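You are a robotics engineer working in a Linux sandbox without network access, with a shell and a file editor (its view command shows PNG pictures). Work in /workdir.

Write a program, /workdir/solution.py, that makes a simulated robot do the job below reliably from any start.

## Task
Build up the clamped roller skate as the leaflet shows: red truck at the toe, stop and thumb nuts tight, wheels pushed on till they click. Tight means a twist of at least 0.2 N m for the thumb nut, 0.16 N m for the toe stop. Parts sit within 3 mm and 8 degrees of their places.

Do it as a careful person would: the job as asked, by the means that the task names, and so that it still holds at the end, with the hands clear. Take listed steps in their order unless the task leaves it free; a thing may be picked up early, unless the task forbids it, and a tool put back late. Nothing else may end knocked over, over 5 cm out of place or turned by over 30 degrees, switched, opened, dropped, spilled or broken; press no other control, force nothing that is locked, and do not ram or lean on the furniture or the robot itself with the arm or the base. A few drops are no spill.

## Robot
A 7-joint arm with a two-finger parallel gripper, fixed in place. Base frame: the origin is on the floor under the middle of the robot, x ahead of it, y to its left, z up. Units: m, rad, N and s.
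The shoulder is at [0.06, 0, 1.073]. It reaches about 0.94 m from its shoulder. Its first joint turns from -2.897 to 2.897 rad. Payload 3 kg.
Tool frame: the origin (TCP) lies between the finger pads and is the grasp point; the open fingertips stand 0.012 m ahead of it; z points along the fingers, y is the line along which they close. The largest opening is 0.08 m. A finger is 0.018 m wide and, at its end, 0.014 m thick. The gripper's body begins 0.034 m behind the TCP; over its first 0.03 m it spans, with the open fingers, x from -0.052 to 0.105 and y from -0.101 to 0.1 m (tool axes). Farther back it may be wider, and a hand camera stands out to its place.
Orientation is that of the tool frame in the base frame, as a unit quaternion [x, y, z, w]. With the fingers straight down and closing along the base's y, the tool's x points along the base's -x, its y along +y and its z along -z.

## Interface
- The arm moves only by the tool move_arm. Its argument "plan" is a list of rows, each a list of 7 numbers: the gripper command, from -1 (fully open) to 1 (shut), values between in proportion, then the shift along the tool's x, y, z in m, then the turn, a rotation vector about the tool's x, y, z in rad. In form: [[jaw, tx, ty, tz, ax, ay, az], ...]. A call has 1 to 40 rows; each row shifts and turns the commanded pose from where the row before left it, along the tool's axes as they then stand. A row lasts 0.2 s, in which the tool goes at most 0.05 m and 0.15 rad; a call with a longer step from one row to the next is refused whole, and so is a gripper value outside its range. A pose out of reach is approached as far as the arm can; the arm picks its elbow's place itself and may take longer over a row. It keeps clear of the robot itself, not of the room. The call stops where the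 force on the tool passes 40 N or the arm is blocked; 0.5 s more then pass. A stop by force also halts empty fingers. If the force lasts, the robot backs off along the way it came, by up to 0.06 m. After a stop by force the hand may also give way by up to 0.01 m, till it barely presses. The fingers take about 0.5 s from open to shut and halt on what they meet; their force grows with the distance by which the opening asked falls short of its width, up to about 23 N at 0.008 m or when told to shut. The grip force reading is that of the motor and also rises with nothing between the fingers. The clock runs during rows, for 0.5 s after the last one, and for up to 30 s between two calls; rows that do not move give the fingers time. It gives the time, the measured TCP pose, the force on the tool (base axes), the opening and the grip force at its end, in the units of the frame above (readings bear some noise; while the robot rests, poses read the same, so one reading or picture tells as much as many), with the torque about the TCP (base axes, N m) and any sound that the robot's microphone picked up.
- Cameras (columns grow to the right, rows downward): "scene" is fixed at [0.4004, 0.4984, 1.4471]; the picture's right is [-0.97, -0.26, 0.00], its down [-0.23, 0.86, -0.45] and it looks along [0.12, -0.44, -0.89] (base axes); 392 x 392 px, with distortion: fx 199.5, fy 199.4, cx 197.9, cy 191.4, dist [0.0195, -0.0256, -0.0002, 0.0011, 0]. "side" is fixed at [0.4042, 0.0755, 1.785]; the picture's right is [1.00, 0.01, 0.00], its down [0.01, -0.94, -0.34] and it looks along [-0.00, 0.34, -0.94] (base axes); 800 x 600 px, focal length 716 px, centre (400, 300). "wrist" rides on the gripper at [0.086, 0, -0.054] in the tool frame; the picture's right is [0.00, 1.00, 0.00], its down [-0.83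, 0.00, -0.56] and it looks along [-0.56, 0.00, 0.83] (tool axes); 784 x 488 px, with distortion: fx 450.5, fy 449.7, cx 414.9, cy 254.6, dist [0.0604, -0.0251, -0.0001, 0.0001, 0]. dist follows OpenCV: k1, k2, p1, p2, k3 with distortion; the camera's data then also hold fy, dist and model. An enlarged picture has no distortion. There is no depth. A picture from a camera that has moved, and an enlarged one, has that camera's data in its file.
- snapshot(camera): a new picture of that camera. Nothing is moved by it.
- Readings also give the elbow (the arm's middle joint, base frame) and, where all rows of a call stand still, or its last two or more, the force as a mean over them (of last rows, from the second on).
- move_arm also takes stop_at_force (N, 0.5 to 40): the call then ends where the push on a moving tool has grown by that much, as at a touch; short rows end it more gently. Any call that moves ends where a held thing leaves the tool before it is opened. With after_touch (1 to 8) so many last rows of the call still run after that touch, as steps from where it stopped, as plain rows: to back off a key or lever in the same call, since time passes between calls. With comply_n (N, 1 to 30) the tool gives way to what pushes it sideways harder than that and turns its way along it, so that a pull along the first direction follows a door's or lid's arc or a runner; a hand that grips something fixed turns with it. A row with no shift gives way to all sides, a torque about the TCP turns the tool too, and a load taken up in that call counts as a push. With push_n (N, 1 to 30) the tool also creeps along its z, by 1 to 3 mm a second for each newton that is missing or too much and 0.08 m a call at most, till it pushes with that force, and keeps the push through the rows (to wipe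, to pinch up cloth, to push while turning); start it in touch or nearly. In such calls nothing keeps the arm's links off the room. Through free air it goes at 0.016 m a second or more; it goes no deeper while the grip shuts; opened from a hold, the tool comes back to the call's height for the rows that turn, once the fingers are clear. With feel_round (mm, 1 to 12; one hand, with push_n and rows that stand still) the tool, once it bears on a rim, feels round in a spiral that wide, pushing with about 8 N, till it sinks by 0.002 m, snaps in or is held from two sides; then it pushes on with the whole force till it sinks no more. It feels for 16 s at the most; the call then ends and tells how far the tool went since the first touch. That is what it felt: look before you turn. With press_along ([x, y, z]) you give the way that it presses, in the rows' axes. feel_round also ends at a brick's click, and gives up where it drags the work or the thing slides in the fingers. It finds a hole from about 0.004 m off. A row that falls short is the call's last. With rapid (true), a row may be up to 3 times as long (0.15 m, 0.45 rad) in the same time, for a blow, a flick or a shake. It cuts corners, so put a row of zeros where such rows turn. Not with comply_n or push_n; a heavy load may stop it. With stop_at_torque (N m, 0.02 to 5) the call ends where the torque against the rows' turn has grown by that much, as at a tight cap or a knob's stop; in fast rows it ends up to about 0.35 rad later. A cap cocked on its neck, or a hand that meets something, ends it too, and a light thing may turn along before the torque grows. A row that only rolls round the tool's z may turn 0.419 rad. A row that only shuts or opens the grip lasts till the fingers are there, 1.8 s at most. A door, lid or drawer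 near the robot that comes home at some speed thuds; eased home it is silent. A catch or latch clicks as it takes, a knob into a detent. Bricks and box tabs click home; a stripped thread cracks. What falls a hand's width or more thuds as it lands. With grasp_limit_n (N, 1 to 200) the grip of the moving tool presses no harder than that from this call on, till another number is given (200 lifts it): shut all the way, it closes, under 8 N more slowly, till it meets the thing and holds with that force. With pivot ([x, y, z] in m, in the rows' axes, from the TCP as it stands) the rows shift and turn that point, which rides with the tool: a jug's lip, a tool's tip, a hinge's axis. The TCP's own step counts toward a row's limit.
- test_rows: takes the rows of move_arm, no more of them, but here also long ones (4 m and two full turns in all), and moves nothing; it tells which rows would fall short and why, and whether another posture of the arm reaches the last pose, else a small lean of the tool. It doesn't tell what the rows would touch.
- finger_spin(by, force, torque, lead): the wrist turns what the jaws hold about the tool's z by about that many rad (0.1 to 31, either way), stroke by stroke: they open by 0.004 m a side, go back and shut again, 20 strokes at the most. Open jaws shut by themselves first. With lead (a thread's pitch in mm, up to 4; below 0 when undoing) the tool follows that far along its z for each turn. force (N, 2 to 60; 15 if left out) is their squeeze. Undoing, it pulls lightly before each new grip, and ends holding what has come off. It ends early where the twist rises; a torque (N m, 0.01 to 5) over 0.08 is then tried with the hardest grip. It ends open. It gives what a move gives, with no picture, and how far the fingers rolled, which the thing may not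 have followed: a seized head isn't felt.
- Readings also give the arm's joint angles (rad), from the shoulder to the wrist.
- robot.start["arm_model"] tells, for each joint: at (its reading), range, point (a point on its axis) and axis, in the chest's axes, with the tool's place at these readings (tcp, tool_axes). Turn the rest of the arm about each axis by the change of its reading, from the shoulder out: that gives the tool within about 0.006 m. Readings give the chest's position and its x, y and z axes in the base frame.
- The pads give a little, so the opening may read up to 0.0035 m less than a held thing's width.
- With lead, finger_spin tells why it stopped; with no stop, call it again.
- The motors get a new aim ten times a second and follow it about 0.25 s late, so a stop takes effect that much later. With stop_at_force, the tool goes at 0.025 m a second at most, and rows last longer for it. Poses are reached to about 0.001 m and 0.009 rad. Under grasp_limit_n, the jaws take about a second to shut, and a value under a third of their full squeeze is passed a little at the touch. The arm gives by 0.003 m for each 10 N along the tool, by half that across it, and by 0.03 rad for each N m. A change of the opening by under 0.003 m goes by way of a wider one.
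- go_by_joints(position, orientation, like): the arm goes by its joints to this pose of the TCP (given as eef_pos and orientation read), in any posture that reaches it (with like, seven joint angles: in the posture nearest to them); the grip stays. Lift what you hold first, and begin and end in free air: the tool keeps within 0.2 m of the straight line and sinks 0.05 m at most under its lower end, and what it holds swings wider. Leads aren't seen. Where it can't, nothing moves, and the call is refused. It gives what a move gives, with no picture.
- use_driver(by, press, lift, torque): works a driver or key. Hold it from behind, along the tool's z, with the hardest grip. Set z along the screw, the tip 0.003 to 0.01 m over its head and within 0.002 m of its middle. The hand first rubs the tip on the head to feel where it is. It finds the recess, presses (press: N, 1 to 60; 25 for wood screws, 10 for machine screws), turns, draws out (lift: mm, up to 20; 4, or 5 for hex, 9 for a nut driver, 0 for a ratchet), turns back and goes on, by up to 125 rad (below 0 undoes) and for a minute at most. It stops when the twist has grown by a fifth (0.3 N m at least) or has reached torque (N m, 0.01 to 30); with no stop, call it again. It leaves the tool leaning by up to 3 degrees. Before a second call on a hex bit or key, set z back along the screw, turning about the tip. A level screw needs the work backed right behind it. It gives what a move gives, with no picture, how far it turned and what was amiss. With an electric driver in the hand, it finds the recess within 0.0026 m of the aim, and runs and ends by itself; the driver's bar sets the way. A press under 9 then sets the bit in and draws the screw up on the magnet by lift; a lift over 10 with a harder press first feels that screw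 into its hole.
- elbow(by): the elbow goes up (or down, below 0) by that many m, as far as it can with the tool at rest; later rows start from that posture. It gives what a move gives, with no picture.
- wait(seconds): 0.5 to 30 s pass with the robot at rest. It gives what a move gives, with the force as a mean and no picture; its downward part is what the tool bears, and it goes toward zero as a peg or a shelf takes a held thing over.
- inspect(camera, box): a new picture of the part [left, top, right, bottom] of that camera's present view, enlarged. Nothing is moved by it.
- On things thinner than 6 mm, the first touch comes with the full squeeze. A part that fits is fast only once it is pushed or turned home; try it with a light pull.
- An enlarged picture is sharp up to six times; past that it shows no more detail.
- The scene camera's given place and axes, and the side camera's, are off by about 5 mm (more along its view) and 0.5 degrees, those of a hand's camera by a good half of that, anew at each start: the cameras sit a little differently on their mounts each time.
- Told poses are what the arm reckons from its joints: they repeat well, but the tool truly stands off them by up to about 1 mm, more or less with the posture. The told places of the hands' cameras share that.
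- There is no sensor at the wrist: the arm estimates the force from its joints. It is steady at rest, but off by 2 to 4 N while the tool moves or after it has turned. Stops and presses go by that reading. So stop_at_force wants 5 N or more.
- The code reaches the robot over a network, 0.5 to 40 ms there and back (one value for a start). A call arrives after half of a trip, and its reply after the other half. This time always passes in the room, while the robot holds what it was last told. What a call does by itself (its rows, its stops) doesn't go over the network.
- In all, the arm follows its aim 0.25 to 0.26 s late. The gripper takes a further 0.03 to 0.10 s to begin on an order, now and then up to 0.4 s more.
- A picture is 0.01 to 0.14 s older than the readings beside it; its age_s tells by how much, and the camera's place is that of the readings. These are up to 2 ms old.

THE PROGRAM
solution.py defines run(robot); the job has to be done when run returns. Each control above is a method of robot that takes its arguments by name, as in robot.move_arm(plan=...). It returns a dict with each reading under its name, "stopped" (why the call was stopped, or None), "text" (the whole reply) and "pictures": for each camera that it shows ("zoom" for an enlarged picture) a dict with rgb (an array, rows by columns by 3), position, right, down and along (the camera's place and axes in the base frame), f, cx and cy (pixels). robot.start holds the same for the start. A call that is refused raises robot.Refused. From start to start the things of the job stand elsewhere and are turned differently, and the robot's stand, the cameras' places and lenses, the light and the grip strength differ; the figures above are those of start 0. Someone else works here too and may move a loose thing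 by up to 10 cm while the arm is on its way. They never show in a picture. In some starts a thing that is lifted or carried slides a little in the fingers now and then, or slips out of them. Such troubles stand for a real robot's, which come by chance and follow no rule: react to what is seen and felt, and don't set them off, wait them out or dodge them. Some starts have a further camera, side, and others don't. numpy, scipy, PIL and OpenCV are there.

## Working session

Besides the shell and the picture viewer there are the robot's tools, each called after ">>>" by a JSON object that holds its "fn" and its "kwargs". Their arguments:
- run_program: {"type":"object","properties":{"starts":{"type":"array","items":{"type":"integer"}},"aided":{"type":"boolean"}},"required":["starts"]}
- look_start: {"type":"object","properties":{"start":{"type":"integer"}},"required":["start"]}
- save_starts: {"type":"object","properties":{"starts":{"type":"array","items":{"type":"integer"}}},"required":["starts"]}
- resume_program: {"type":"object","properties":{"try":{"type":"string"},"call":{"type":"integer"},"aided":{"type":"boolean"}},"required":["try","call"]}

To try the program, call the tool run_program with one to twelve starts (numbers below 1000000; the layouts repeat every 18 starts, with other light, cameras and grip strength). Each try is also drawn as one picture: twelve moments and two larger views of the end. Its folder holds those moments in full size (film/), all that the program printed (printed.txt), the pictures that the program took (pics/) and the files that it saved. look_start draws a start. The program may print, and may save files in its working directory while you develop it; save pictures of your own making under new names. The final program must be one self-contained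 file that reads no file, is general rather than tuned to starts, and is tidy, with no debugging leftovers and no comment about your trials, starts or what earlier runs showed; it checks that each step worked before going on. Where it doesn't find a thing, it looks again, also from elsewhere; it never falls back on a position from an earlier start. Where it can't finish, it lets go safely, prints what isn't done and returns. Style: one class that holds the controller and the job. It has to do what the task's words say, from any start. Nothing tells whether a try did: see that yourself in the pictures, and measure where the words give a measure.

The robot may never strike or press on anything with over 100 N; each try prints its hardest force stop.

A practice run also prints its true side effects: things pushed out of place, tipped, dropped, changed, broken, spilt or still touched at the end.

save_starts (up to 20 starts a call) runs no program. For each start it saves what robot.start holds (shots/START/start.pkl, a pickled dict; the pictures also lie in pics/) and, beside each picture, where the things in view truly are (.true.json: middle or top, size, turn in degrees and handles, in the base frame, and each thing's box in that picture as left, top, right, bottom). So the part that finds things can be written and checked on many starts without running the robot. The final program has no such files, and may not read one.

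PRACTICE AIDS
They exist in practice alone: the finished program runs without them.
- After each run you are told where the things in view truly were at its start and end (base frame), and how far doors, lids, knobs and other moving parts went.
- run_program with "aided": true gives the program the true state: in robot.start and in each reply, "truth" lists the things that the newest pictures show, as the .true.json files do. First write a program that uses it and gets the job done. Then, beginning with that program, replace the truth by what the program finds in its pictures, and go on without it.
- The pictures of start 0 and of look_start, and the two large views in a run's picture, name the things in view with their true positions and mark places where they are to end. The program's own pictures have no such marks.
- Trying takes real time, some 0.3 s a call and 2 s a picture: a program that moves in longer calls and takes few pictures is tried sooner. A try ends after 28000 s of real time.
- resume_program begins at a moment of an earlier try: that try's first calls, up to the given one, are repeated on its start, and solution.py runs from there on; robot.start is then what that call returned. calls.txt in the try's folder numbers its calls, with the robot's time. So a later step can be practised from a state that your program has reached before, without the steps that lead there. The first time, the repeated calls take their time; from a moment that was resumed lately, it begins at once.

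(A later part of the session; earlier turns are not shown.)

```bash
cd /workdir; cat src/1_geometry.py src/2_models.py
```

```text
"""Builds up the clamped roller skate in the leaflet's order.

Things are found by fitting edge models of them to pictures of the wrist camera, which is first
calibrated on the skate and the fingers. Grips and paths are chosen with a clearance model of the
hand. Each part is measured again in the fingers before it is set down, and looked at afterwards.
"""
import heapq
import math
from functools import lru_cache
from itertools import product
from types import SimpleNamespace as Record

import cv2
import numpy as np
from scipy import fft
from scipy.spatial import ConvexHull
from scipy.spatial.transform import Rotation

MM = 0.001
DEG = np.pi / 180
X, Y, Z = np.eye(3)


# ------------------------------------------------------------------------------------------ poses

def unit(v):
    v = np.asarray(v, float)
    return v / (length(v)[..., None] + 1e-12)


def length(v):
    return np.sqrt(np.einsum('...i,...i', v, v))


def cross(a, b):
    return a[..., [1, 2, 0]] * b[..., [2, 0, 1]] - a[..., [2, 0, 1]] * b[..., [1, 2, 0]]


def angle(a, b):
    return np.arccos(np.clip(unit(a) @ unit(b), -1, 1))


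def pose(place=(0, 0, 0), rotvec=(0, 0, 0)):
    turn = math.hypot(*rotvec)
    x, y, z = (float(part) / (turn or 1) for part in rotvec)
    c, s, k = math.cos(turn), math.sin(turn), 1 - math.cos(turn)
    return np.array([[c + k * x * x, k * x * y - s * z, k * x * z + s * y, place[0]],
                     [k * x * y + s * z, c + k * y * y, k * y * z - s * x, place[1]],
                     [k * x * z - s * y, k * y * z + s * x, c + k * z * z, place[2]], [0, 0, 0, 1]])


def turned(rotvec):
    return pose(rotvec=rotvec)


def frame(place, z, x=X):
    """The pose whose z is as given and whose x is as near to the given one as it can be."""
    z = unit(z)
    y = unit(np.cross(z, x if length(np.cross(z, x)) > 1e-3 else np.roll(x, 1)))
    T = pose(place)
    T[:3, :3] = np.column_stack([np.cross(y, z), y, z])
    return T


def inv(T):
    B = np.eye(4)
    B[:3, :3], B[:3, 3] = T[:3, :3].T, -T[:3, :3].T @ T[:3, 3]
    return B


def apply(T, points):
    return np.asarray(points) @ T[:3, :3].T + T[:3, 3]


def rotvec_of(T):
    return Rotation.from_matrix(T[:3, :3]).as_rotvec()


def heading(yaw):
    return np.array([np.cos(yaw), np.sin(yaw), 0.0])


def hand_down(place, yaw):
    """The tool pose with the fingers straight down and the camera looking toward yaw."""
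    return frame(place, -Z, -heading(yaw))


# ----------------------------------------------------------------------------------------- shapes

def circle(r, z, at=(0, 0), n=32):
    a = np.arange(n) * 2 * np.pi / n
    return np.column_stack([at[0] + r * np.cos(a), at[1] + r * np.sin(a), np.full(n, z)]) * MM


def lathe(profile, at=(0, 0), n=32):
    return np.vstack([circle(r, z, at, n) for r, z in profile])


def block(xs, ys, zs):
    return np.array(list(product(xs, ys, zs))) * MM


def prism(outline, *heights):
    return np.array([(x, y, z) for z in heights for x, y in outline]) * MM


def mirrored(half):
    return half + [(x, -y) for x, y in half[::-1] if y]


def loop(points):
    return np.stack([points, np.roll(points, 1, 0)], 1)


def along_lines(lines, step):
    """Evenly spaced points on straight lines, with the lines' directions."""
    run = lines[:, 1] - lines[:, 0]
    size = length(run)
    total = np.cumsum(size)
    s = np.arange(step / 2, total[-1], step)
    k = np.searchsorted(total, s)
    return lines[k, 1] - run[k] * ((total[k] - s) / size[k])[:, None], unit(run)[k]


def make_piece(points):
    """A convex piece: its corners, its faces' planes, and its edges with the faces beside them."""
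    hull = ConvexHull(points)
    ends, faces = [], []
    for f, (corners, others) in enumerate(zip(hull.simplices, hull.neighbors)):
        for k, g in enumerate(others):
            if f < g and hull.equations[f, :3] @ hull.equations[g, :3] < 0.99999:
                ends.append(points[np.delete(corners, k)])
                faces.append(hull.equations[[f, g]])
    faces, centre = np.array(faces), (points.min(0) + points.max(0)) / 2
    return Record(corners=points[hull.vertices], triangles=points[hull.simplices], ends=np.array(ends),
                  planes=np.unique(hull.equations.round(6), axis=0), faces=faces, centre=centre,
                  sharp=(faces[:, 0, :3] * faces[:, 1, :3]).sum(1) < 0.8, radius=length(points - centre).max())


def skin_of(pieces, step):
    """Points all over the pieces' faces, about step apart."""
    points = []
    for a, b, c in np.vstack([p.triangles for p in pieces]):
        n = int(max(length(b - a), length(c - a), length(c - b)) / step * 1.3) + 1
        i, j = np.nonzero(np.add.outer(np.arange(n + 1), np.arange(n + 1)) <= n)
        points.append(a + np.outer(i / n, b - a) + np.outer(j / n, c - a))
    points = np.vstack([p.corners for p in pieces] + points)
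    return points[np.unique(np.round(points / step), axis=0, return_index=True)[1]]


def make_shape(pieces, marks=(), grain=2 * MM, step=3 * MM):
    """A union of convex pieces. marks are lines on its faces, each set with the face's normal.
    grain spaces the points on its edges, step those on its skin."""
    pieces = [make_piece(p) for p in pieces]
    corners = np.vstack([p.corners for p in pieces])
    centre = (corners.min(0) + corners.max(0)) / 2
    return Record(pieces=pieces, marks=marks, corners=corners, centre=centre, grain=grain,
                  radius=length(corners - centre).max(), skin=skin_of(pieces, step))


def hides(shape, T, points, eye):
    """Which of the points the shape, standing at T, hides from the eye."""
    back = inv(T)
    points, eye = apply(back, points), apply(back, eye)
    rays, hidden = unit(points - eye), np.zeros(len(points), bool)
    for piece in shape.pieces:
        middle = piece.centre - eye
        near = ~hidden & (middle @ middle - (rays @ middle) ** 2 < piece.radius ** 2)
        if near.any():
            a = points[near] @ piece.planes[:, :3].T + piece.planes[:, 3] + 0.15 * MM
            b = piece.planes[:, :3] @ eye + piece.planes[:, 3] + 0.15 * MM
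            t = a / np.where(a == b, 1e-12, a - b)
            hidden[near] = np.where(b <= a, t, 0).max(1).clip(0) < np.where(b > a, t, 1).min(1).clip(None, 1)
    return hidden


def may_hide(shape, T, points, eye):
    """Whether the shape at T comes near the lines of sight to the points."""
    rays, skin = unit(points - eye), apply(T, shape.skin[::1 + len(shape.skin) // 400]) - eye
    middle = unit(rays.mean(0))
    return ((unit(skin) @ middle > (rays @ middle).min()) & (length(skin) < length(points - eye).max())).any()


def contour(shape, eye):
    """Points and directions of the edges that show from the eye, all in the shape's frame."""
    lines = [m for m, normal in shape.marks if unit(eye - m[0, 0]) @ normal > 0.15]
    for piece in shape.pieces:
        front = piece.faces[..., :3] @ eye + piece.faces[..., 3] > 0
        lines.append(piece.ends[(front[:, 0] != front[:, 1]) | (piece.sharp & front[:, 0])])
    points, runs = along_lines(np.vstack(lines), shape.grain)
    seen = ~hides(shape, np.eye(4), points, eye)
    return points[seen], runs[seen]


# ------------------------------------------------------------------------- the things (sizes in mm)

# The skate's frame lies on its plate midway between the kingpins, with x toward the toe.
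KINGPIN, CUP, BOSS = 47, 87, 122
PIN_TOP, BOSS_TOP, TABLE = 60.8, 19.3, -130.2
PLATE_HEIGHT = 0.868
PLATE = mirrored([(-107.5, 12), (-105.5, 18), (-101.5, 22), (-95.5, 23.6), (90, 27.4), (128, 14), (134, 9), (137, 0)])
SOLE = [(-134, 0), (-131, 15), (-120, 28), (-100, 34), (-60, 38), (-20, 41), (20, 47), (50, 50), (70, 48.5), (90, 43),
        (108, 33), (122, 21), (134, 4), (135, -10), (131, -23), (120, -36), (100, -47), (65, -51.5), (20, -47),
        (-15, -39), (-45, -36.5), (-75, -37), (-100, -35), (-120, -28), (-131, -15)]
SKATE = make_shape(
    [lathe(profile, (end * x, 0)) for end in (1, -1) for x, profile in (
        (KINGPIN, [(16, 0), (13.5, 10.3)]), (KINGPIN, [(4, 10.3), (4, PIN_TOP - 1.2), (3, PIN_TOP)]),
        (CUP, [(9.5, 0), (9.5, 16.3)]))]
    + [lathe([(12.5, 0), (12, BOSS_TOP)], (BOSS, 0)), prism(PLATE, 0, -5)],
    [(loop(circle(r, z, (x, 0))), Z) for r, z, x in ((6.1, 16.3, CUP), (6.1, 16.3, -CUP), (5.7, BOSS_TOP, BOSS))])
OUTLINE = np.vstack([loop(prism(PLATE, 0)), loop(prism(SOLE, 0))])
BOOT = make_shape([np.vstack([prism(SOLE, -3, -14), prism(np.multiply(SOLE, (0.97, 0.96)), -40),
                              block((-120, 45), (-38, 38), [-64]), block((-110, -20), (-28, 28), [-92])]),
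                   lathe([(20, TABLE), (20, -80)], (-75, 0), 12), lathe([(19, TABLE), (19, -50)], (85, 0), 12)])
BASE = make_shape([block((-130, 130), (-65, 65), (TABLE, TABLE + 8))]
                  + [lathe([(7, TABLE + 8), (7, TABLE + 12)], at, 6) for at in product((-111, 111), (-50, 50))])

# A parts board's frame lies on the middle of its top, with the wheels' rails toward -x.
BOARD = make_shape(
    [block((-165, 165), (-85, 85), (-8, 0)), lathe([(12, 0), (12, 20)], (85, 0), 16)]
    + [block((x - 3, x + 3), (-75, 75), (0, 4)) for x in (-140, -102)]
    + [block((106, 118), (y - 5, y + 5), (0, 30)) for y in (-26, 26)]
    + [lathe([(7, 0), (7, 10)], (25, 0), 12)], grain=4 * MM)
BOARD_OUTLINE = np.vstack([loop(prism([(-x, -y), (x, -y), (x, y), (-x, y)], 0)) + X * at * MM
                           for x, y, at in ((165, 85, 0), (3, 75, -140), (3, 75, -102))])
STOP_HOLDER = make_shape([lathe([(11, 0), (11, 18)], (25, -55), 12)])

# The leaflet's frame lies on the table under the middle of its front edge.
LEAFLET = make_shape([np.vstack([block((0, 3), (-210, 210), [3]), block((151, 154), (-210, 210), [263])])],
                     grain=5 * MM, step=7 * MM)


def rims(radius, bottom, top):
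    return [(loop(circle(radius, bottom)), -Z), (loop(circle(radius, top)), Z)]


def hanger(profile):
    return lathe(profile, n=24)[:, [0, 2, 1]] + np.array([27, 0, 18]) * MM


# A part's frame lies on its hole or stem, at the end that goes on first, and it goes on along -z.
WASHER = make_shape([lathe([(12.9, 0), (12.9, 4)])], rims(4.5, 0, 4))
BARREL = make_shape([lathe([(12, 0), (12, 12)])], rims(4.5, 0, 12))
CONE = make_shape([lathe([(12, 0), (9.85, 12)])], rims(4.5, 0, 12))
NUT = make_shape([lathe([(9, 0), (9, 4)]), lathe([(13.2, 4), (13.2, 16)])], rims(4.3, 0, 16))
STOP = make_shape([lathe([(3, 0), (4, 1), (4, 12)], n=16), lathe([(17, 12), (20, 17), (20, 30.3), (19, 32.6), (17.2, 33.8)])],
                  rims(17.2, 12, 33.8)[1:])
WHEEL = make_shape([lathe([(17, 0), (27.2, 1), (28, 3.4), (28, 26.6), (27.2, 29), (17, 30)], n=40)],
                   rims(17, 0, 30) + rims(11, 0, 30) + rims(5.6, 0, 30)[:1], grain=3 * MM)
RING = [lathe([(13.5, 0), (13.5, 7)])]
PIVOT = [block((10, 44), (-8.75, 8.75), (0, 7)), lathe([(2.5, -20), (3.6, -19), (3.6, 0)], (40, 0), 16)]
HANGER = [hanger([(6.15, -40), (7.8, -20), (8.15, 0), (7.8, 20), (6.15, 40)]),
          hanger([(3, -61), (4, -60), (4, 60), (3, 61)]), block((22.8, 31.2), (-13.9, 13.9), (0, 18))]
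TRUCK = make_shape(RING + PIVOT + HANGER, rims(4.9, 0, 7), grain=3 * MM)

# In the order in which they are sought. band is the stretch of the axis along which the pads hold a
# part, width its width there, and sure the score above which a fit of it needs no rival.
KINDS = {name: Record(name=name, shape=shape, colour=colour, count=count, sure=sure,
                      band=np.multiply(band, MM), width=width * MM)
         for name, shape, colour, count, sure, band, width in (
             ('wheel', WHEEL, 'orange', 4, 0.5, (3, 27), 56),
             ('toe stop', STOP, 'teal', 1, 0.5, (15.5, 31), 40),
             ('red truck', TRUCK, 'red', 1, 0.42, (0, 7), 27),
             ('blue cushion', BARREL, 'blue', 2, 0.5, (0, 12), 24),
             ('yellow cushion', CONE, 'yellow', 2, 0.5, (0, 8), 24),
             ('thumb nut', NUT, 'black', 2, 0.5, (4, 16), 26.4),
             ('silver truck', TRUCK, 'metal', 1, 0.42, (0, 7), 27),
             ('washer', WASHER, 'metal', 4, 0.55, (0, 4), 25.8))}

# One finger in the tool's frame, with its pad's face at y = 0.
FINGER = make_shape([block((-8.7, 8.7), (-0.5, 14), (-6, 12)),
                     np.vstack([block((-8.7, 8.7), (1, 14), [-6]), block((-10.5, 10.5), (1, 26), (-20, -36))])])
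# The rest of the hand: its body, the plug on it, the flange, the last link, the camera and its stalk.
HAND = make_shape([np.vstack([block((-19, 19), (-96, 96), [-33.7]), block((-19.5, 19.5), (-101, 101), (-40, -102))]),
                   block((-53, -19), (-17, 17), (-46.5, -85)), lathe([(33, -88), (33, -104)], n=8),
                   np.vstack([lathe([(47, -104), (52, -165)], n=10), block((-25, 25), [90], (-115, -165))]),
                   apply(pose(np.array([86, 0, -54]) * MM, -Y * 34 * DEG), block((-13, 13), (-13, 13), (0.5, -30))),
                   np.vstack([block([20], (-10, 10), (-88, -104)), block([85], (-10, 10), (-62, -84))])], step=10 * MM)
# The wrist, round its centre, with z along the tool's and x away from the last joint.
WRIST = [lathe([(56, -50), (56, 60), (50, 128)], n=10)[:, [0, 2, 1]], lathe([(49, 50), (49, -84)], (-88, 0), 10)]
# Where the dark pads end on the side toward the camera, with the hand wide open.
PAD_LINES = np.array([line for side in (1, -1) for line in (
    [(8.5, side * 49.3, -4), (8.5, side * 49.3, 7)], [(8.5, side * 41, 9.58), (8.5, side * 48, 9.78)])]) * MM
PAD_EDGES = Record(pieces=[], marks=[(PAD_LINES, X)], grain=0.7 * MM)


def fingers(tool, gap):
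    return [(FINGER, tool @ turned(Z * half_turn) @ pose(Y * gap / 2)) for half_turn in (0, np.pi)]
```

```bash
cd /workdir; cat src/3_vision.py
```

```text
# --------------------------------------------------------------------------------------- pictures

def make_view(picture, correction, tool, gap):
    """An undistorted picture with the pose of its camera, as told and as corrected."""
    K = np.array([[picture['f'], 0, picture['cx'] - 0.5],
                  [0, picture.get('fy', picture['f']), picture['cy'] - 0.5], [0, 0, 1]])
    rgb, border = np.ascontiguousarray(picture['rgb'], np.uint8), 3
    if picture.get('dist') is not None:
        maps = cv2.initUndistortRectifyMap(K, np.array(picture['dist'], float), None, K, rgb.shape[1::-1], cv2.CV_32FC1)
        rgb, border = cv2.remap(rgb, *maps, cv2.INTER_CUBIC, borderMode=cv2.BORDER_REPLICATE), 12
    told = frame(picture['position'], picture['along'], picture['right'])
    return Record(focal=K.diagonal()[:2], middle=K[:2, 2], size=np.array(rgb.shape[1::-1]), rgb=rgb, blurs={},
                  border=border, told=told, T=told @ correction, tool=tool, screens=fingers(tool, gap))


def project(view, points):
    c = (np.asarray(points) - view.T[:3, 3]) @ view.T[:3, :3]
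    return c[..., :2] / np.maximum(c[..., 2:], 1e-3) * view.focal + view.middle


def inside(view, uv):
    return ((uv > view.border) & (uv < view.size - 1 - view.border)).all(-1)


def sample(image, uv):
    uv = uv.astype(np.float32)
    return cv2.remap(image, uv[..., 0], uv[..., 1], cv2.INTER_LINEAR, borderMode=cv2.BORDER_REPLICATE)


def blur(image, sigma):
    return cv2.GaussianBlur(image.astype(np.float32), (0, 0), sigma)


def split_colours(rgb):
    """Brightness, red against blue, and green against both."""
    r, g, b = np.moveaxis(rgb, -1, 0)
    return (r + g + b) / 3, (r - b) / (r + g + b + 40), (2 * g - r - b) / (r + g + b + 40)


def tones(view, level=0):
    """The picture that edges are sought in, each level blurred twice as much as the one before."""
    if level not in view.blurs:
        light, warm, green = split_colours(blur(view.rgb, 0.9 * 2 ** level))
        view.blurs[level] = np.dstack([0.3 * np.sqrt(light + 4), 3 * warm, 2 * green])
    return view.blurs[level]


def silhouette(view, things, level=0.0):
    """Where the things, as (shape, pose), cover the picture with pieces that rise above the level."""
    mask = np.zeros(view.size[::-1], np.uint8)
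    for shape, T in things:
        for piece in shape.pieces:
            points = apply(T, piece.corners if piece.radius < 0.1 else shape.skin)
            points = points[apply(inv(view.T), points)[:, 2] > 0.02]
            if len(points) and points[:, 2].max() > level:
                cv2.fillConvexPoly(mask, cv2.convexHull(np.rint(project(view, points)).astype(np.int32)), 1)
    return mask


def ramp(x, zero, one):
    return np.clip((x - zero) / (one - zero), 0, 1)


def white_balance(views):
    """The gains that bring the commonest colour, the bench's wood, to a set tone."""
    pixels = np.vstack([view.rgb[::4, ::4].reshape(-1, 3) for view in views]).astype(np.float32)
    hues = np.column_stack(split_colours(pixels)[1:])
    return np.float32([165, 128, 90]) / np.median(pixels[length(hues - np.median(hues, 0)) < 0.03], 0)


def likeness(view, colour, gains):
    """How much each pixel looks like the colour, from 0 to 1."""
    light, warm, green = split_colours(blur(view.rgb, max(0.9, view.focal[0] / 1200)) * gains)
    if colour == 'blue':
        return ramp(warm, 0.02, -0.06) * ramp(green, 0, -0.04)
    if colour == 'teal':
        return ramp(warm, 0.04, -0.04) * ramp(green, 0.03, 0.07)
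    if colour == 'yellow':
        return ramp(warm, 0.12, 0.2) * ramp(green, 0.03, 0.07)
    if colour == 'orange':
        return ramp(warm, 0.25, 0.32) * ramp(green, -0.06, -0.1) * ramp(green + 0.6 * warm, -0.03, 0.03)
    if colour == 'red':
        return ramp(green, -0.08, -0.14) * ramp(green + 0.6 * warm, 0.03, -0.03)
    plain = ramp(abs(green), 0.06, 0.03) * ramp(warm, -0.06, -0.02)
    if colour == 'black':
        return plain * ramp(light + 300 * warm, 125, 95) * ramp(warm, 0.24, 0.18)
    grey = plain * ramp(warm + light / 4000, 0.21, 0.14) * ramp(light, 35, 60) * ramp(green, -0.03, -0.012)
    return np.maximum(grey, ramp(view.rgb.min(2).astype(np.float32), 215, 235))


# ---------------------------------------------------------------------------------- fitting shapes

def find_edges(view, uv, normal, reach):
    """How far along each normal the likeliest step in the picture lies (px), and how high it is."""
    level = int(np.clip(np.log2(reach / 4), 0, 3))
    s, gap = np.linspace(-1, 1, 21) * reach, 1.2 * 2 ** level
    line, across = uv[:, None] + normal[:, None] * s[:, None], normal[:, None] * gap
    image = tones(view, level)
    g = length(sample(image, line + across) - sample(image, line - across))
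    peak = (g[:, 1:-1] >= g[:, :-2]) & (g[:, 1:-1] >= g[:, 2:])
    k = np.argmax(peak * np.sqrt(g[:, 1:-1]) * np.exp(-0.7 * (s[1:-1] / reach) ** 2), 1) + 1
    i = np.arange(len(uv))
    a, b, c = g[i, k - 1], g[i, k], g[i, k + 1]
    fine = np.clip(0.5 * (a - c) / np.minimum(a - 2 * b + c, -1e-6), -0.5, 0.5)
    return s[k] + fine * (s[1] - s[0]), b * peak[i, k - 1]


def edge_errors(shape, T, view, reach, screens):
    """The offsets (m) of the picture's edges from those of the shape at T, and their derivatives
    by a shift and turn of the shape and of the camera, each in its own frame."""
    eye = view.T[:3, 3]
    local, runs = contour(shape, apply(inv(T), eye))
    points = apply(T, local)
    uv = project(view, points)
    seen = inside(view, uv)
    for other, at in screens:
        if seen.any():
            seen[seen] = ~hides(other, at, points[seen], eye)
    if seen.sum() < 5:
        return None
    local, runs, points, uv = local[seen], runs[seen], points[seen], uv[seen]
    normal = unit(project(view, points + runs @ T[:3, :3].T * 1e-4) - uv)[:, ::-1] * [1, -1]
    c = apply(inv(view.T), points)
    scale = view.focal[0] / c[:, 2]
    reach_px = max(2.5, reach * scale.mean())
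    offset, height = find_edges(view, uv, normal, reach_px)
    slope = np.column_stack([normal, -(normal * c[:, :2]).sum(1) / c[:, 2]])
    own = slope @ view.T[:3, :3].T @ T[:3, :3]
    strength, spread = ramp(height, 0.04, 0.22), 0.7 if reach > 2.5 * MM else 0.4
    return Record(offset=offset / scale, weight=strength / (1 + (offset / (spread * reach_px)) ** 2) ** 2,
                  by_shape=np.hstack([own, cross(local, own)]), by_camera=-np.hstack([slope, cross(c, slope)]),
                  support=strength * np.exp(-(offset / max(1.0, 0.3 * reach_px)) ** 2))


def guess(T, shifts, turns, axes=np.eye(4), about=(0, 0, 0)):
    """A pose to start a fit from, with how far it may be off along (mm) and round (degrees) the axes."""
    own, sway = T[:3, :3].T @ axes[:3, :3], np.zeros((6, 6))
    sway[:3, :3], sway[3:, 3:] = own * np.multiply(shifts, MM), own * np.multiply(turns, DEG)
    sway[:3, 3:] = np.cross(about, sway[3:, 3:].T).T
    return Record(T=T, sway=sway, moved=np.zeros(6))


def fit_step(shape, fit, views, reach, screens):
    """Scores a fit by the edges that the pictures bear out, and moves it toward them within its sway."""
    normal, pull, support = np.eye(6), -fit.moved, [np.zeros(5)]
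    for view, hiding in zip(views, screens):
        e = edge_errors(shape, fit.T, view, reach, hiding)
        if e:
            J = e.by_shape @ fit.sway
            weight = e.weight / (2 * (0.2 * MM + reach / 6) ** 2)
            normal, pull = normal + J.T @ (J * weight[:, None]), pull + J.T @ (weight * e.offset)
            support.append(e.support)
    change, support = np.linalg.solve(normal, pull), np.concatenate(support)
    step = fit.sway @ change
    fit.T, fit.moved = fit.T @ pose(step[:3], step[3:]), fit.moved + change
    fit.score, fit.merit, fit.seen = support.mean(), (support - 0.25).sum(), len(support) - 5


def colour_inside(shape, T, view, mask):
    """The mask's sum over the shape's silhouette and the silhouette's known area, in square mm."""
    corners = [np.rint(project(view, apply(T, piece.corners))).clip(-2000, 2000).astype(np.int32) for piece in shape.pieces]
    low, high = np.vstack(corners).min(0).clip(0), np.vstack(corners).max(0).clip(0) + 1
    part = mask[low[1]:high[1], low[0]:high[0]]
    if not part.size:
        return np.zeros(2)
    cover = np.zeros(part.shape, np.uint8)
    for uv in corners:
        cv2.fillConvexPoly(cover, cv2.convexHull(uv - low), 1)
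    values = part[(cover > 0) & np.isfinite(part)]
    return np.array([values.sum(), len(values)]) * (length(T[:3, 3] - view.T[:3, 3]) / view.focal[0] / MM) ** 2


def best_fit(shape, fits, views, reaches, screens=(), masks=()):
    """Fits every guess with ever shorter reaches (mm), dropping the worse half after each.
    With masks of the shape's colour, covering that colour counts too."""
    around = apply(fits[0].T, shape.centre) + block(*[(-1, 0, 1)] * 3) / MM * (shape.radius + 10 * MM)
    screens = [[s for s in [*view.screens, *screens] if may_hide(*s, around, view.T[:3, 3])] for view in views]
    for n, reach in enumerate(reaches):
        for fit in fits:
            fit_step(shape, fit, views, reach * MM, screens)
            if n and masks:
                total, area = sum(colour_inside(shape, fit.T, view, mask) for view, mask in zip(views, masks))
                fit.colour = total / (area + 1)
                fit.merit += (total - 0.4 * area) / (4 * shape.grain / MM)
        fits = sorted(fits, key=lambda fit: -fit.merit)[:max(3, len(fits) // 2) if n else None]
    return fits[0]


def search_flat(views, lines, where, half, yaws, cell):
    """The poses near where at which a level outline matches the views best, best first."""
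    n = fft.next_fast_len(int(2 * (half + length(lines).max()) / cell))
    ticks = (np.arange(2 * n) - n + 0.5) * cell / 2
    grid = apply(where, np.stack([*np.meshgrid(ticks, ticks), np.zeros((2 * n, 2 * n))], -1))
    field = np.zeros((n, n), np.complex64)
    for view in views:
        uv = project(view, grid)
        down, right = np.gradient(sample(tones(view), uv), axis=(0, 1))
        edge = ((right + 1j * down) ** 2).sum(-1) * inside(view, uv)
        edge /= abs(edge) + 0.003
        field += cv2.resize(blur(np.dstack([edge.real, edge.imag]), 1.5), (n, n), interpolation=cv2.INTER_AREA) @ [1, 1j]
    spectrum, (points, runs) = fft.fft2(field), along_lines(lines, cell / 2)
    points, runs = points[:, :2] @ [1, 1j], runs[:, :2] @ [1, 1j]
    spots = ticks[::2] + cell / 4
    best, best_yaw = np.full((n, n), -1.0), np.zeros((n, n))
    for yaw in yaws:
        at, kernel = points * np.exp(1j * yaw) / cell, np.zeros((n, n), np.complex64)
        np.add.at(kernel, (np.rint(at.imag).astype(int), np.rint(at.real).astype(int)), -(runs * np.exp(1j * yaw)) ** 2)
        score = fft.ifft2(spectrum * fft.fft2(kernel).conj()).real / len(points) / len(views)
        best_yaw[score > best] = yaw
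        best = np.maximum(best, score)
    best[np.maximum.outer(abs(spots), abs(spots)) > half] = -1
    return [where @ pose([spots[c], spots[r], 0], Z * best_yaw[r, c]) for r, c in peaks(best, 5, -1)]


def peaks(field, apart, least):
    """The rows and columns of the field's local maxima above least, highest first."""
    rows, cols = np.nonzero((field == cv2.dilate(field, np.ones((apart, apart)))) & (field > least))
    return [(rows[k], cols[k]) for k in np.argsort(-field[rows, cols])[:40]]


def shift_by_pads(view):
    """The shift of the camera that best puts dark inside the pads' edges and light outside."""
    points, runs = along_lines(PAD_LINES, 1.5 * MM)
    outward = np.where(abs(runs[:, 2:]) > 0.5, np.sign(points[:, 1:2]) * Y, Z) * 0.4 * MM
    shifts = block(np.arange(-9, 9, 0.6), np.arange(-9, 9, 0.6), np.arange(-14, 14.5))
    light, score = tones(view)[..., 0].copy(), 0
    for side in (1, -1):
        c = apply(inv(view.told) @ view.tool, points + side * outward) - shifts[:, None]
        score = score + side * sample(light, c[..., :2] / c[..., 2:] * view.focal + view.middle)
    return shifts[np.argmax(np.sqrt(score.clip(0)).sum(1))]


def calibrate(views, skate, correction):
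    """Fits the skate's pose and the correction of the camera's pose to the views, and returns both."""
    error = np.r_[correction[:3, 3], rotvec_of(correction)]
    prior = np.diag((0.3 * MM / np.array([1, 1, 1, 1e-5, 1e-5, 1, 0.005, 0.005, 0.005, 0.006, 0.006, 0.006])) ** 2)
    for reach in np.array([3, 3, 2, 2, 1.5, 1, 1, 0.7, 0.7]) * MM:
        normal, pull = prior.copy(), -prior @ np.r_[np.zeros(6), error]
        for view in views:
            view.T = view.told @ pose(error[:3], error[3:])
            for e, moves in ((edge_errors(SKATE, skate, view, reach, view.screens), 1),
                             (edge_errors(PAD_EDGES, view.tool, view, reach / 2, []), 0)):
                if e:
                    J = np.hstack([e.by_shape * moves, e.by_camera])
                    normal += 0.05 * J.T @ (J * e.weight[:, None])
                    pull += 0.05 * J.T @ (e.weight * e.offset)
        change = np.linalg.solve(normal, pull)
        skate, error = skate @ pose(change[:3], Z * change[5]), error + change[6:]
    return skate, pose(error[:3], error[3:])


# ------------------------------------------------------------------------------ finding loose parts

def mask_of(kind, view, gains, screens, level):
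    """Where the picture has the part's colour. It is NaN where screens may hide a part at that level."""
    mask = likeness(view, kind.colour, gains)
    mask[cv2.dilate(silhouette(view, [*view.screens, *screens], level), np.ones((5, 5))) > 0] = np.nan
    return mask


def change_of(view, earlier):
    """Where the picture differs from an earlier one taken from the same place."""
    rays = np.dstack([*np.meshgrid(*map(np.arange, view.size)), np.ones(view.size[::-1])])
    rays[..., :2] = (rays[..., :2] - view.middle) / view.focal
    before = sample(tones(earlier, 1), project(earlier, apply(view.T, 0.3 * rays)))
    return np.float32(ramp(length(tones(view, 1) - before), 0.15, 0.35))


def spots_of(views, masks, plane, radius):
    """Places on the plane where most pictures show a patch of about that radius in their masks."""
    cell = 3
    grid = apply(plane, block(np.arange(-210, 330, cell), np.arange(-540, 540, cell), [0])).reshape(180, -1, 3)
    votes, count = 0, 1
    for view, mask in zip(views, masks):
        uv = project(view, grid)
        flat = np.where(inside(view, uv), sample(mask, uv), np.nan)
        votes, count = votes + np.nan_to_num(flat), count + ~np.isnan(flat)
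    share, sigma = votes / count * (count > 2), radius / MM / cell / 2
    field = blur(share, sigma) - 0.8 * blur(share, 3 * sigma)
    return [grid[k] for k in peaks(field, int(3 * sigma) | 1, max(0.04, field.max() / 4))]


def outlines_of(shape):
    """Evenly spread directions, and 64 points on the shape's edges as they show from each."""
    if not hasattr(shape, 'outlines'):
        k = np.arange(150)
        rise = 1 - (2 * k + 1) / len(k)
        ways = np.column_stack([np.sqrt(1 - rise ** 2) * np.cos(2.4 * k), np.sqrt(1 - rise ** 2) * np.sin(2.4 * k), rise])
        edges = [np.hstack(contour(shape, shape.centre + 0.3 * way)) for way in ways]
        edges = np.float32([e[np.linspace(0, len(e) - 1, 64).astype(int)] for e in edges])
        shape.outlines = ways, edges[..., :3] - np.float32(shape.centre), edges[..., 3:]
    return shape.outlines


def patch_of(view, mask, centre, half):
    """A square round centre as the view shows it, at two pixels to the millimetre. Gives its pose,
    its distance, and side by side the edges that run in each of six directions and the mask."""
    T = frame(centre, centre - view.T[:3, 3], view.T[:3, 0])
    ticks = np.arange(-half, half, 0.5 * MM)
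    uv = project(view, apply(T, np.stack([*np.meshgrid(ticks, ticks), np.zeros((len(ticks),) * 2)], -1)))
    far, known = length(centre - view.T[:3, 3]), inside(view, uv)
    down, right = np.gradient(sample(tones(view, int(view.focal[0] * MM / far > 4)), uv), axis=(0, 1))
    edge = ((right + 1j * down) ** 2).sum(-1) * known
    edge /= abs(edge) + 0.003
    layers = [(-2 * (edge * np.exp(-1j * k * np.pi / 3)).real - abs(edge)).clip(0) for k in range(6)]
    return T, far, np.hstack([*layers, np.nan_to_num(np.where(known, sample(mask, uv), np.nan), nan=0.3)])


def rough_poses(shape, centre, views, masks, floor, spread):
    """Poses near centre that suit the views' edges and masks, found by many random climbs."""
    dice, (ways, edges, runs) = np.random.default_rng(0), outlines_of(shape)
    half, many = shape.radius + 3 * spread, 3 if shape is TRUCK else 1
    skin = np.float32(dice.permutation(shape.skin[abs(shape.skin[:, 1]) < 40 * MM])[:32] - shape.centre)
    patches = [patch_of(view, mask, centre, half) for view, mask in zip(views, masks)]
    places, turns = dice.normal(0, spread, (2000 * many, 3)), Rotation.random(2000 * many, dice)
    for keep, size in zip((160, 130, 110, 90, 70, 60, 50, 40, 30, 20, 14, 8), np.geomspace(3, 0.7, 12)):
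        R = turns.as_matrix().astype(np.float32)
        score = -30 * (floor - centre[2] - places[:, 2] - (R[:, 2] @ skin.T).min(1)).clip(0)
        for T, far, layers in patches:
            own, side = R.transpose(0, 2, 1) @ np.float32(T[:3, :3]), len(layers)
            k = np.argmin(own[..., 2] @ ways.T, 1)
            c = np.concatenate([edges[k] @ own, skin @ own], 1) + np.float32(places @ T[:3, :3])[:, None]
            uv = ((c[..., :2] / (1 + c[..., 2:] / np.float32(far)) + np.float32(half)) * 2000).clip(0, side - 1)
            x, y = np.moveaxis(runs[k] @ own[..., :2], -1, 0)
            uv[:, :64, 0] += np.rint(np.arctan2(y, x) * (6 / np.pi)).astype(int) % 6 * side
            uv[:, 64:, 0] += 6 * side
            seen = sample(blur(layers, 1.6 * size), uv)
            score += (np.tanh(seen[:, :64] * (1 + 1.5 * size)).mean(1) + 0.7 * seen[:, 64:].mean(1)) / len(views)
        score = score.reshape(-1, 10)
        best = (np.arange(len(score)) * 10 + score.argmax(1))[np.argsort(-score.max(1))[:keep * many]].repeat(10)
        jolt = dice.normal(0, size * MM, (len(best), 6)) * (np.arange(len(best)) % 10 > 0)[:, None]
        places = places[best] + 0.6 * jolt[:, :3]
        turns = Rotation.from_rotvec(jolt[:, 3:] / min(shape.radius * 0.7, 20 * MM)) * turns[best]
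    return [pose(centre + place, turn) @ pose(-shape.centre) for place, turn in zip(places[::10], turns.as_rotvec()[::10])]


def fit_part(kind, centre, views, masks, screens, floor, known=()):
    """The best pose of a part near centre, trying the known poses and those turned over too."""
    shape = kind.shape
    poses = rough_poses(shape, centre, views, masks, floor, 2 * MM + shape.radius / 10)
    poses += [*known, *(T @ pose(Z * kind.band.sum(), Y * np.pi) for T in poses[:2])]
    poses = [T for T in poses if apply(T, shape.corners)[:, 2].min() > floor - 6 * MM] or poses
    fit = best_fit(shape, [guess(T, 4, 12, about=shape.centre) for T in poses], views,
                   [2.5, 2.5, 2, 2, 1.5, 1.5, 1.2, 1.2], screens, masks)
    if shape is TRUCK:
        return fit
    ends = [frame(middle, way * np.sign(fit.T[2, 2])) @ pose(-Z * kind.band.mean())
            for middle in [apply(fit.T, Z * kind.band.mean())] for way in (Z, -Z)] * int(abs(fit.T[2, 2]) > 0.97)
    fits = [guess(T, 3, 0.5) for T in ends] + [guess(T, 3, 5) for T in (fit.T, fit.T @ pose(Z * kind.band.sum(), Y * np.pi))]
    return best_fit(shape, fits, views, [2, 1.5, 1.2, 1.2], screens, masks)


def right_way_round(kind, T, views):
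    """Of the two poses of a part whose ends are shaped alike, the one with z up or toward a wheel's dark cap."""
    vote = T[2, 2] if kind.shape is WASHER or kind.shape is BARREL else 0
    for view, (z, sign) in product(views, ((0, -1), (30, 1)) * (kind.shape is WHEEL)):
        facing = unit(apply(inv(T), view.T[:3, 3]) - Z * z * MM)[2] * sign
        hub, rim = (np.median(sample(view.rgb, project(view, apply(T, circle(r, z)))[None])) for r in (8.5, 14))
        vote += max(0, facing - 0.2) * sign * (0.4 - hub / (rim + 1))
    return T if vote >= 0 else T @ pose(Z * kind.band.sum(), Y * np.pi)


def middle_of(part):
    return apply(part.T, part.kind.shape.centre)


def make_part(kind, T, score=1.0):
    """A part at T. lead is how far it must be drawn before it is free."""
    return Record(kind=kind, T=T, score=score, lead=np.zeros(3))


def find_parts(kind, count, views, masks, screens, floor, parts, known, spots):
    """Makes the parts of a kind up to count, seeking first in the known poses and then at the spots."""
    shape = kind.shape
    for T, centre in [(T, apply(T, shape.centre)) for T in known] + [(None, spot) for spot in spots]:
        sure = [middle_of(part) for part in parts if part.score > kind.sure]
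        if len(sure) >= count:
            break
        showing = [(view, mask) for view, mask in zip(views, masks) if inside(view, project(view, centre))
                   and np.isfinite(sample(mask, project(view, centre)[None, None]))]
        if len(showing) < 2 or any(length(centre - other) < shape.radius for other in sure):
            continue
        near, own = zip(*sorted(showing, key=lambda pair: length(pair[0].T[:3, 3] - centre))[:3])
        fit = (fit_part(kind, centre, near, own, screens, floor) if T is None else
               best_fit(shape, [guess(T, 1.5, 2)], near, [3, 2, 1.5, 1.2], screens, own))
        part = make_part(kind, fit.T, fit.score)
        twins = [other for other in parts if length(middle_of(other) - middle_of(part)) < shape.radius]
        if fit.score > 0.2 and fit.colour > 0.4 and all(other.score < fit.score for other in twins):
            parts = [other for other in parts if not any(other is twin for twin in twins)] + [part]
    return sorted(parts, key=lambda part: -part.score)[:count]


def find_furniture(views, skate):
    """The poses of the left and the right parts board and of the leaflet."""
    screens, found = [(BOOT, skate), (SKATE, skate)], []
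    for side in (1, -1):
        where = skate @ pose(np.array([0, side * 205, TABLE + 8]) * MM)
        poses = search_flat(views, BOARD_OUTLINE, where, 0.08, np.arange(-30, 31, 1.5) * DEG, 2.5 * MM)
        found.append(best_fit(BOARD, [guess(T, (5, 5, 0.3), (0, 0, 2)) for T in poses[:3]], views, [5, 3, 2, 2], screens))
    where = skate @ pose(np.array([230, 0, TABLE + 3]) * MM)
    poses = search_flat(views, block([0], (-210, 210), [0])[None], where, 0.1, np.arange(-20, 21) * DEG, 2.5 * MM)
    fits = [guess(T @ pose([0, y * MM, -3 * MM]), (5, 20, 0.5), (0, 0, 2)) for T in poses[:3] for y in range(-60, 61, 20)]
    return [*found, best_fit(LEAFLET, fits, views, [15, 10, 6, 4, 3, 2], screens)]


def homes_of(shape, boards):
    """The poses in which the boards hold parts of that shape."""
    homes = []
    for board, inward in zip(boards, (-1, 1)):
        if shape is WASHER:
            homes += [board @ pose(place) for place in block([25], (0, 55 * inward), [10])]
        if shape is WHEEL:
            homes += [board @ frame(place + Y * inward * 15 * MM, -inward * Y) for place in block([-121], (-40, 40), [28])]
        if shape is TRUCK:
            homes += [board @ pose(np.array([85, 0, 20]) * MM)]
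    return homes


def fit_held(kind, held, view):
    """The pose of a part in the fingers. Since it was at held it may have slid, or turned as the pads shut."""
    shape, truck, shifty = kind.shape, kind.shape is TRUCK, kind.shape is TRUCK or kind.shape is CONE
    axis, down = np.array([27, 0, 18]) * MM, unit(Z - view.tool[2, :3]) * [1, 0, 1]

    def fit_from(pitches, rolls, slides, shifts, turns):
        fits = []
        for pitch, roll, slide in product(pitches, rolls, slides):
            H = pose(slide) @ PAD @ turned(Y * pitch * DEG) @ inv(PAD) @ held @ pose(axis, Y * roll * DEG) @ pose(-axis)
            fits.append(guess(view.tool @ H, shifts, turns, view.tool, apply(inv(H), PAD[:3, 3])))
        return best_fit(shape, fits, [view], [3, 2.5, 2, 1.5, 1.2, 1, 1, 0.7])

    fit = fit_from([0], [0], np.outer((0, 3, 6, 9), down) * MM, (1, 0.4, 2), (2, 4 if shifty else 1.5, 2))
    if fit.score < (0.5 if shifty else 0.25):
        wide = fit_from(range(-30, 31, 10), range(-24, 25, 8) if truck else [0], block((-4, 0, 4), [0], (0, 5)), (3, 0.5, 3), 6)
        if wide.score > fit.score + 0.1 and wide.merit > fit.merit:
            return wide
    return fit


def fit_on_seat(kind, goal, entry, views, masks, screens):
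    """The best pose of a part that is at the goal or caught on the way there. A truck may also lie askew."""
    shape = kind.shape
    fits = [guess(goal @ pose(Z * way), (0.8, 0.8, 2), 3) for way in np.arange(MM, entry + 3 * MM, 3 * MM)]
    fit = best_fit(shape, fits, views, [2.5, 2.5, 2, 1.5, 1.5, 1, 1], screens, masks)
    if shape is TRUCK and fit.score < 0.35:
        askew = fit_part(kind, apply(goal, shape.centre), views, masks, screens, goal[2, 3] - 30 * MM)
        return askew if askew.score > kind.sure else fit
    return fit
```

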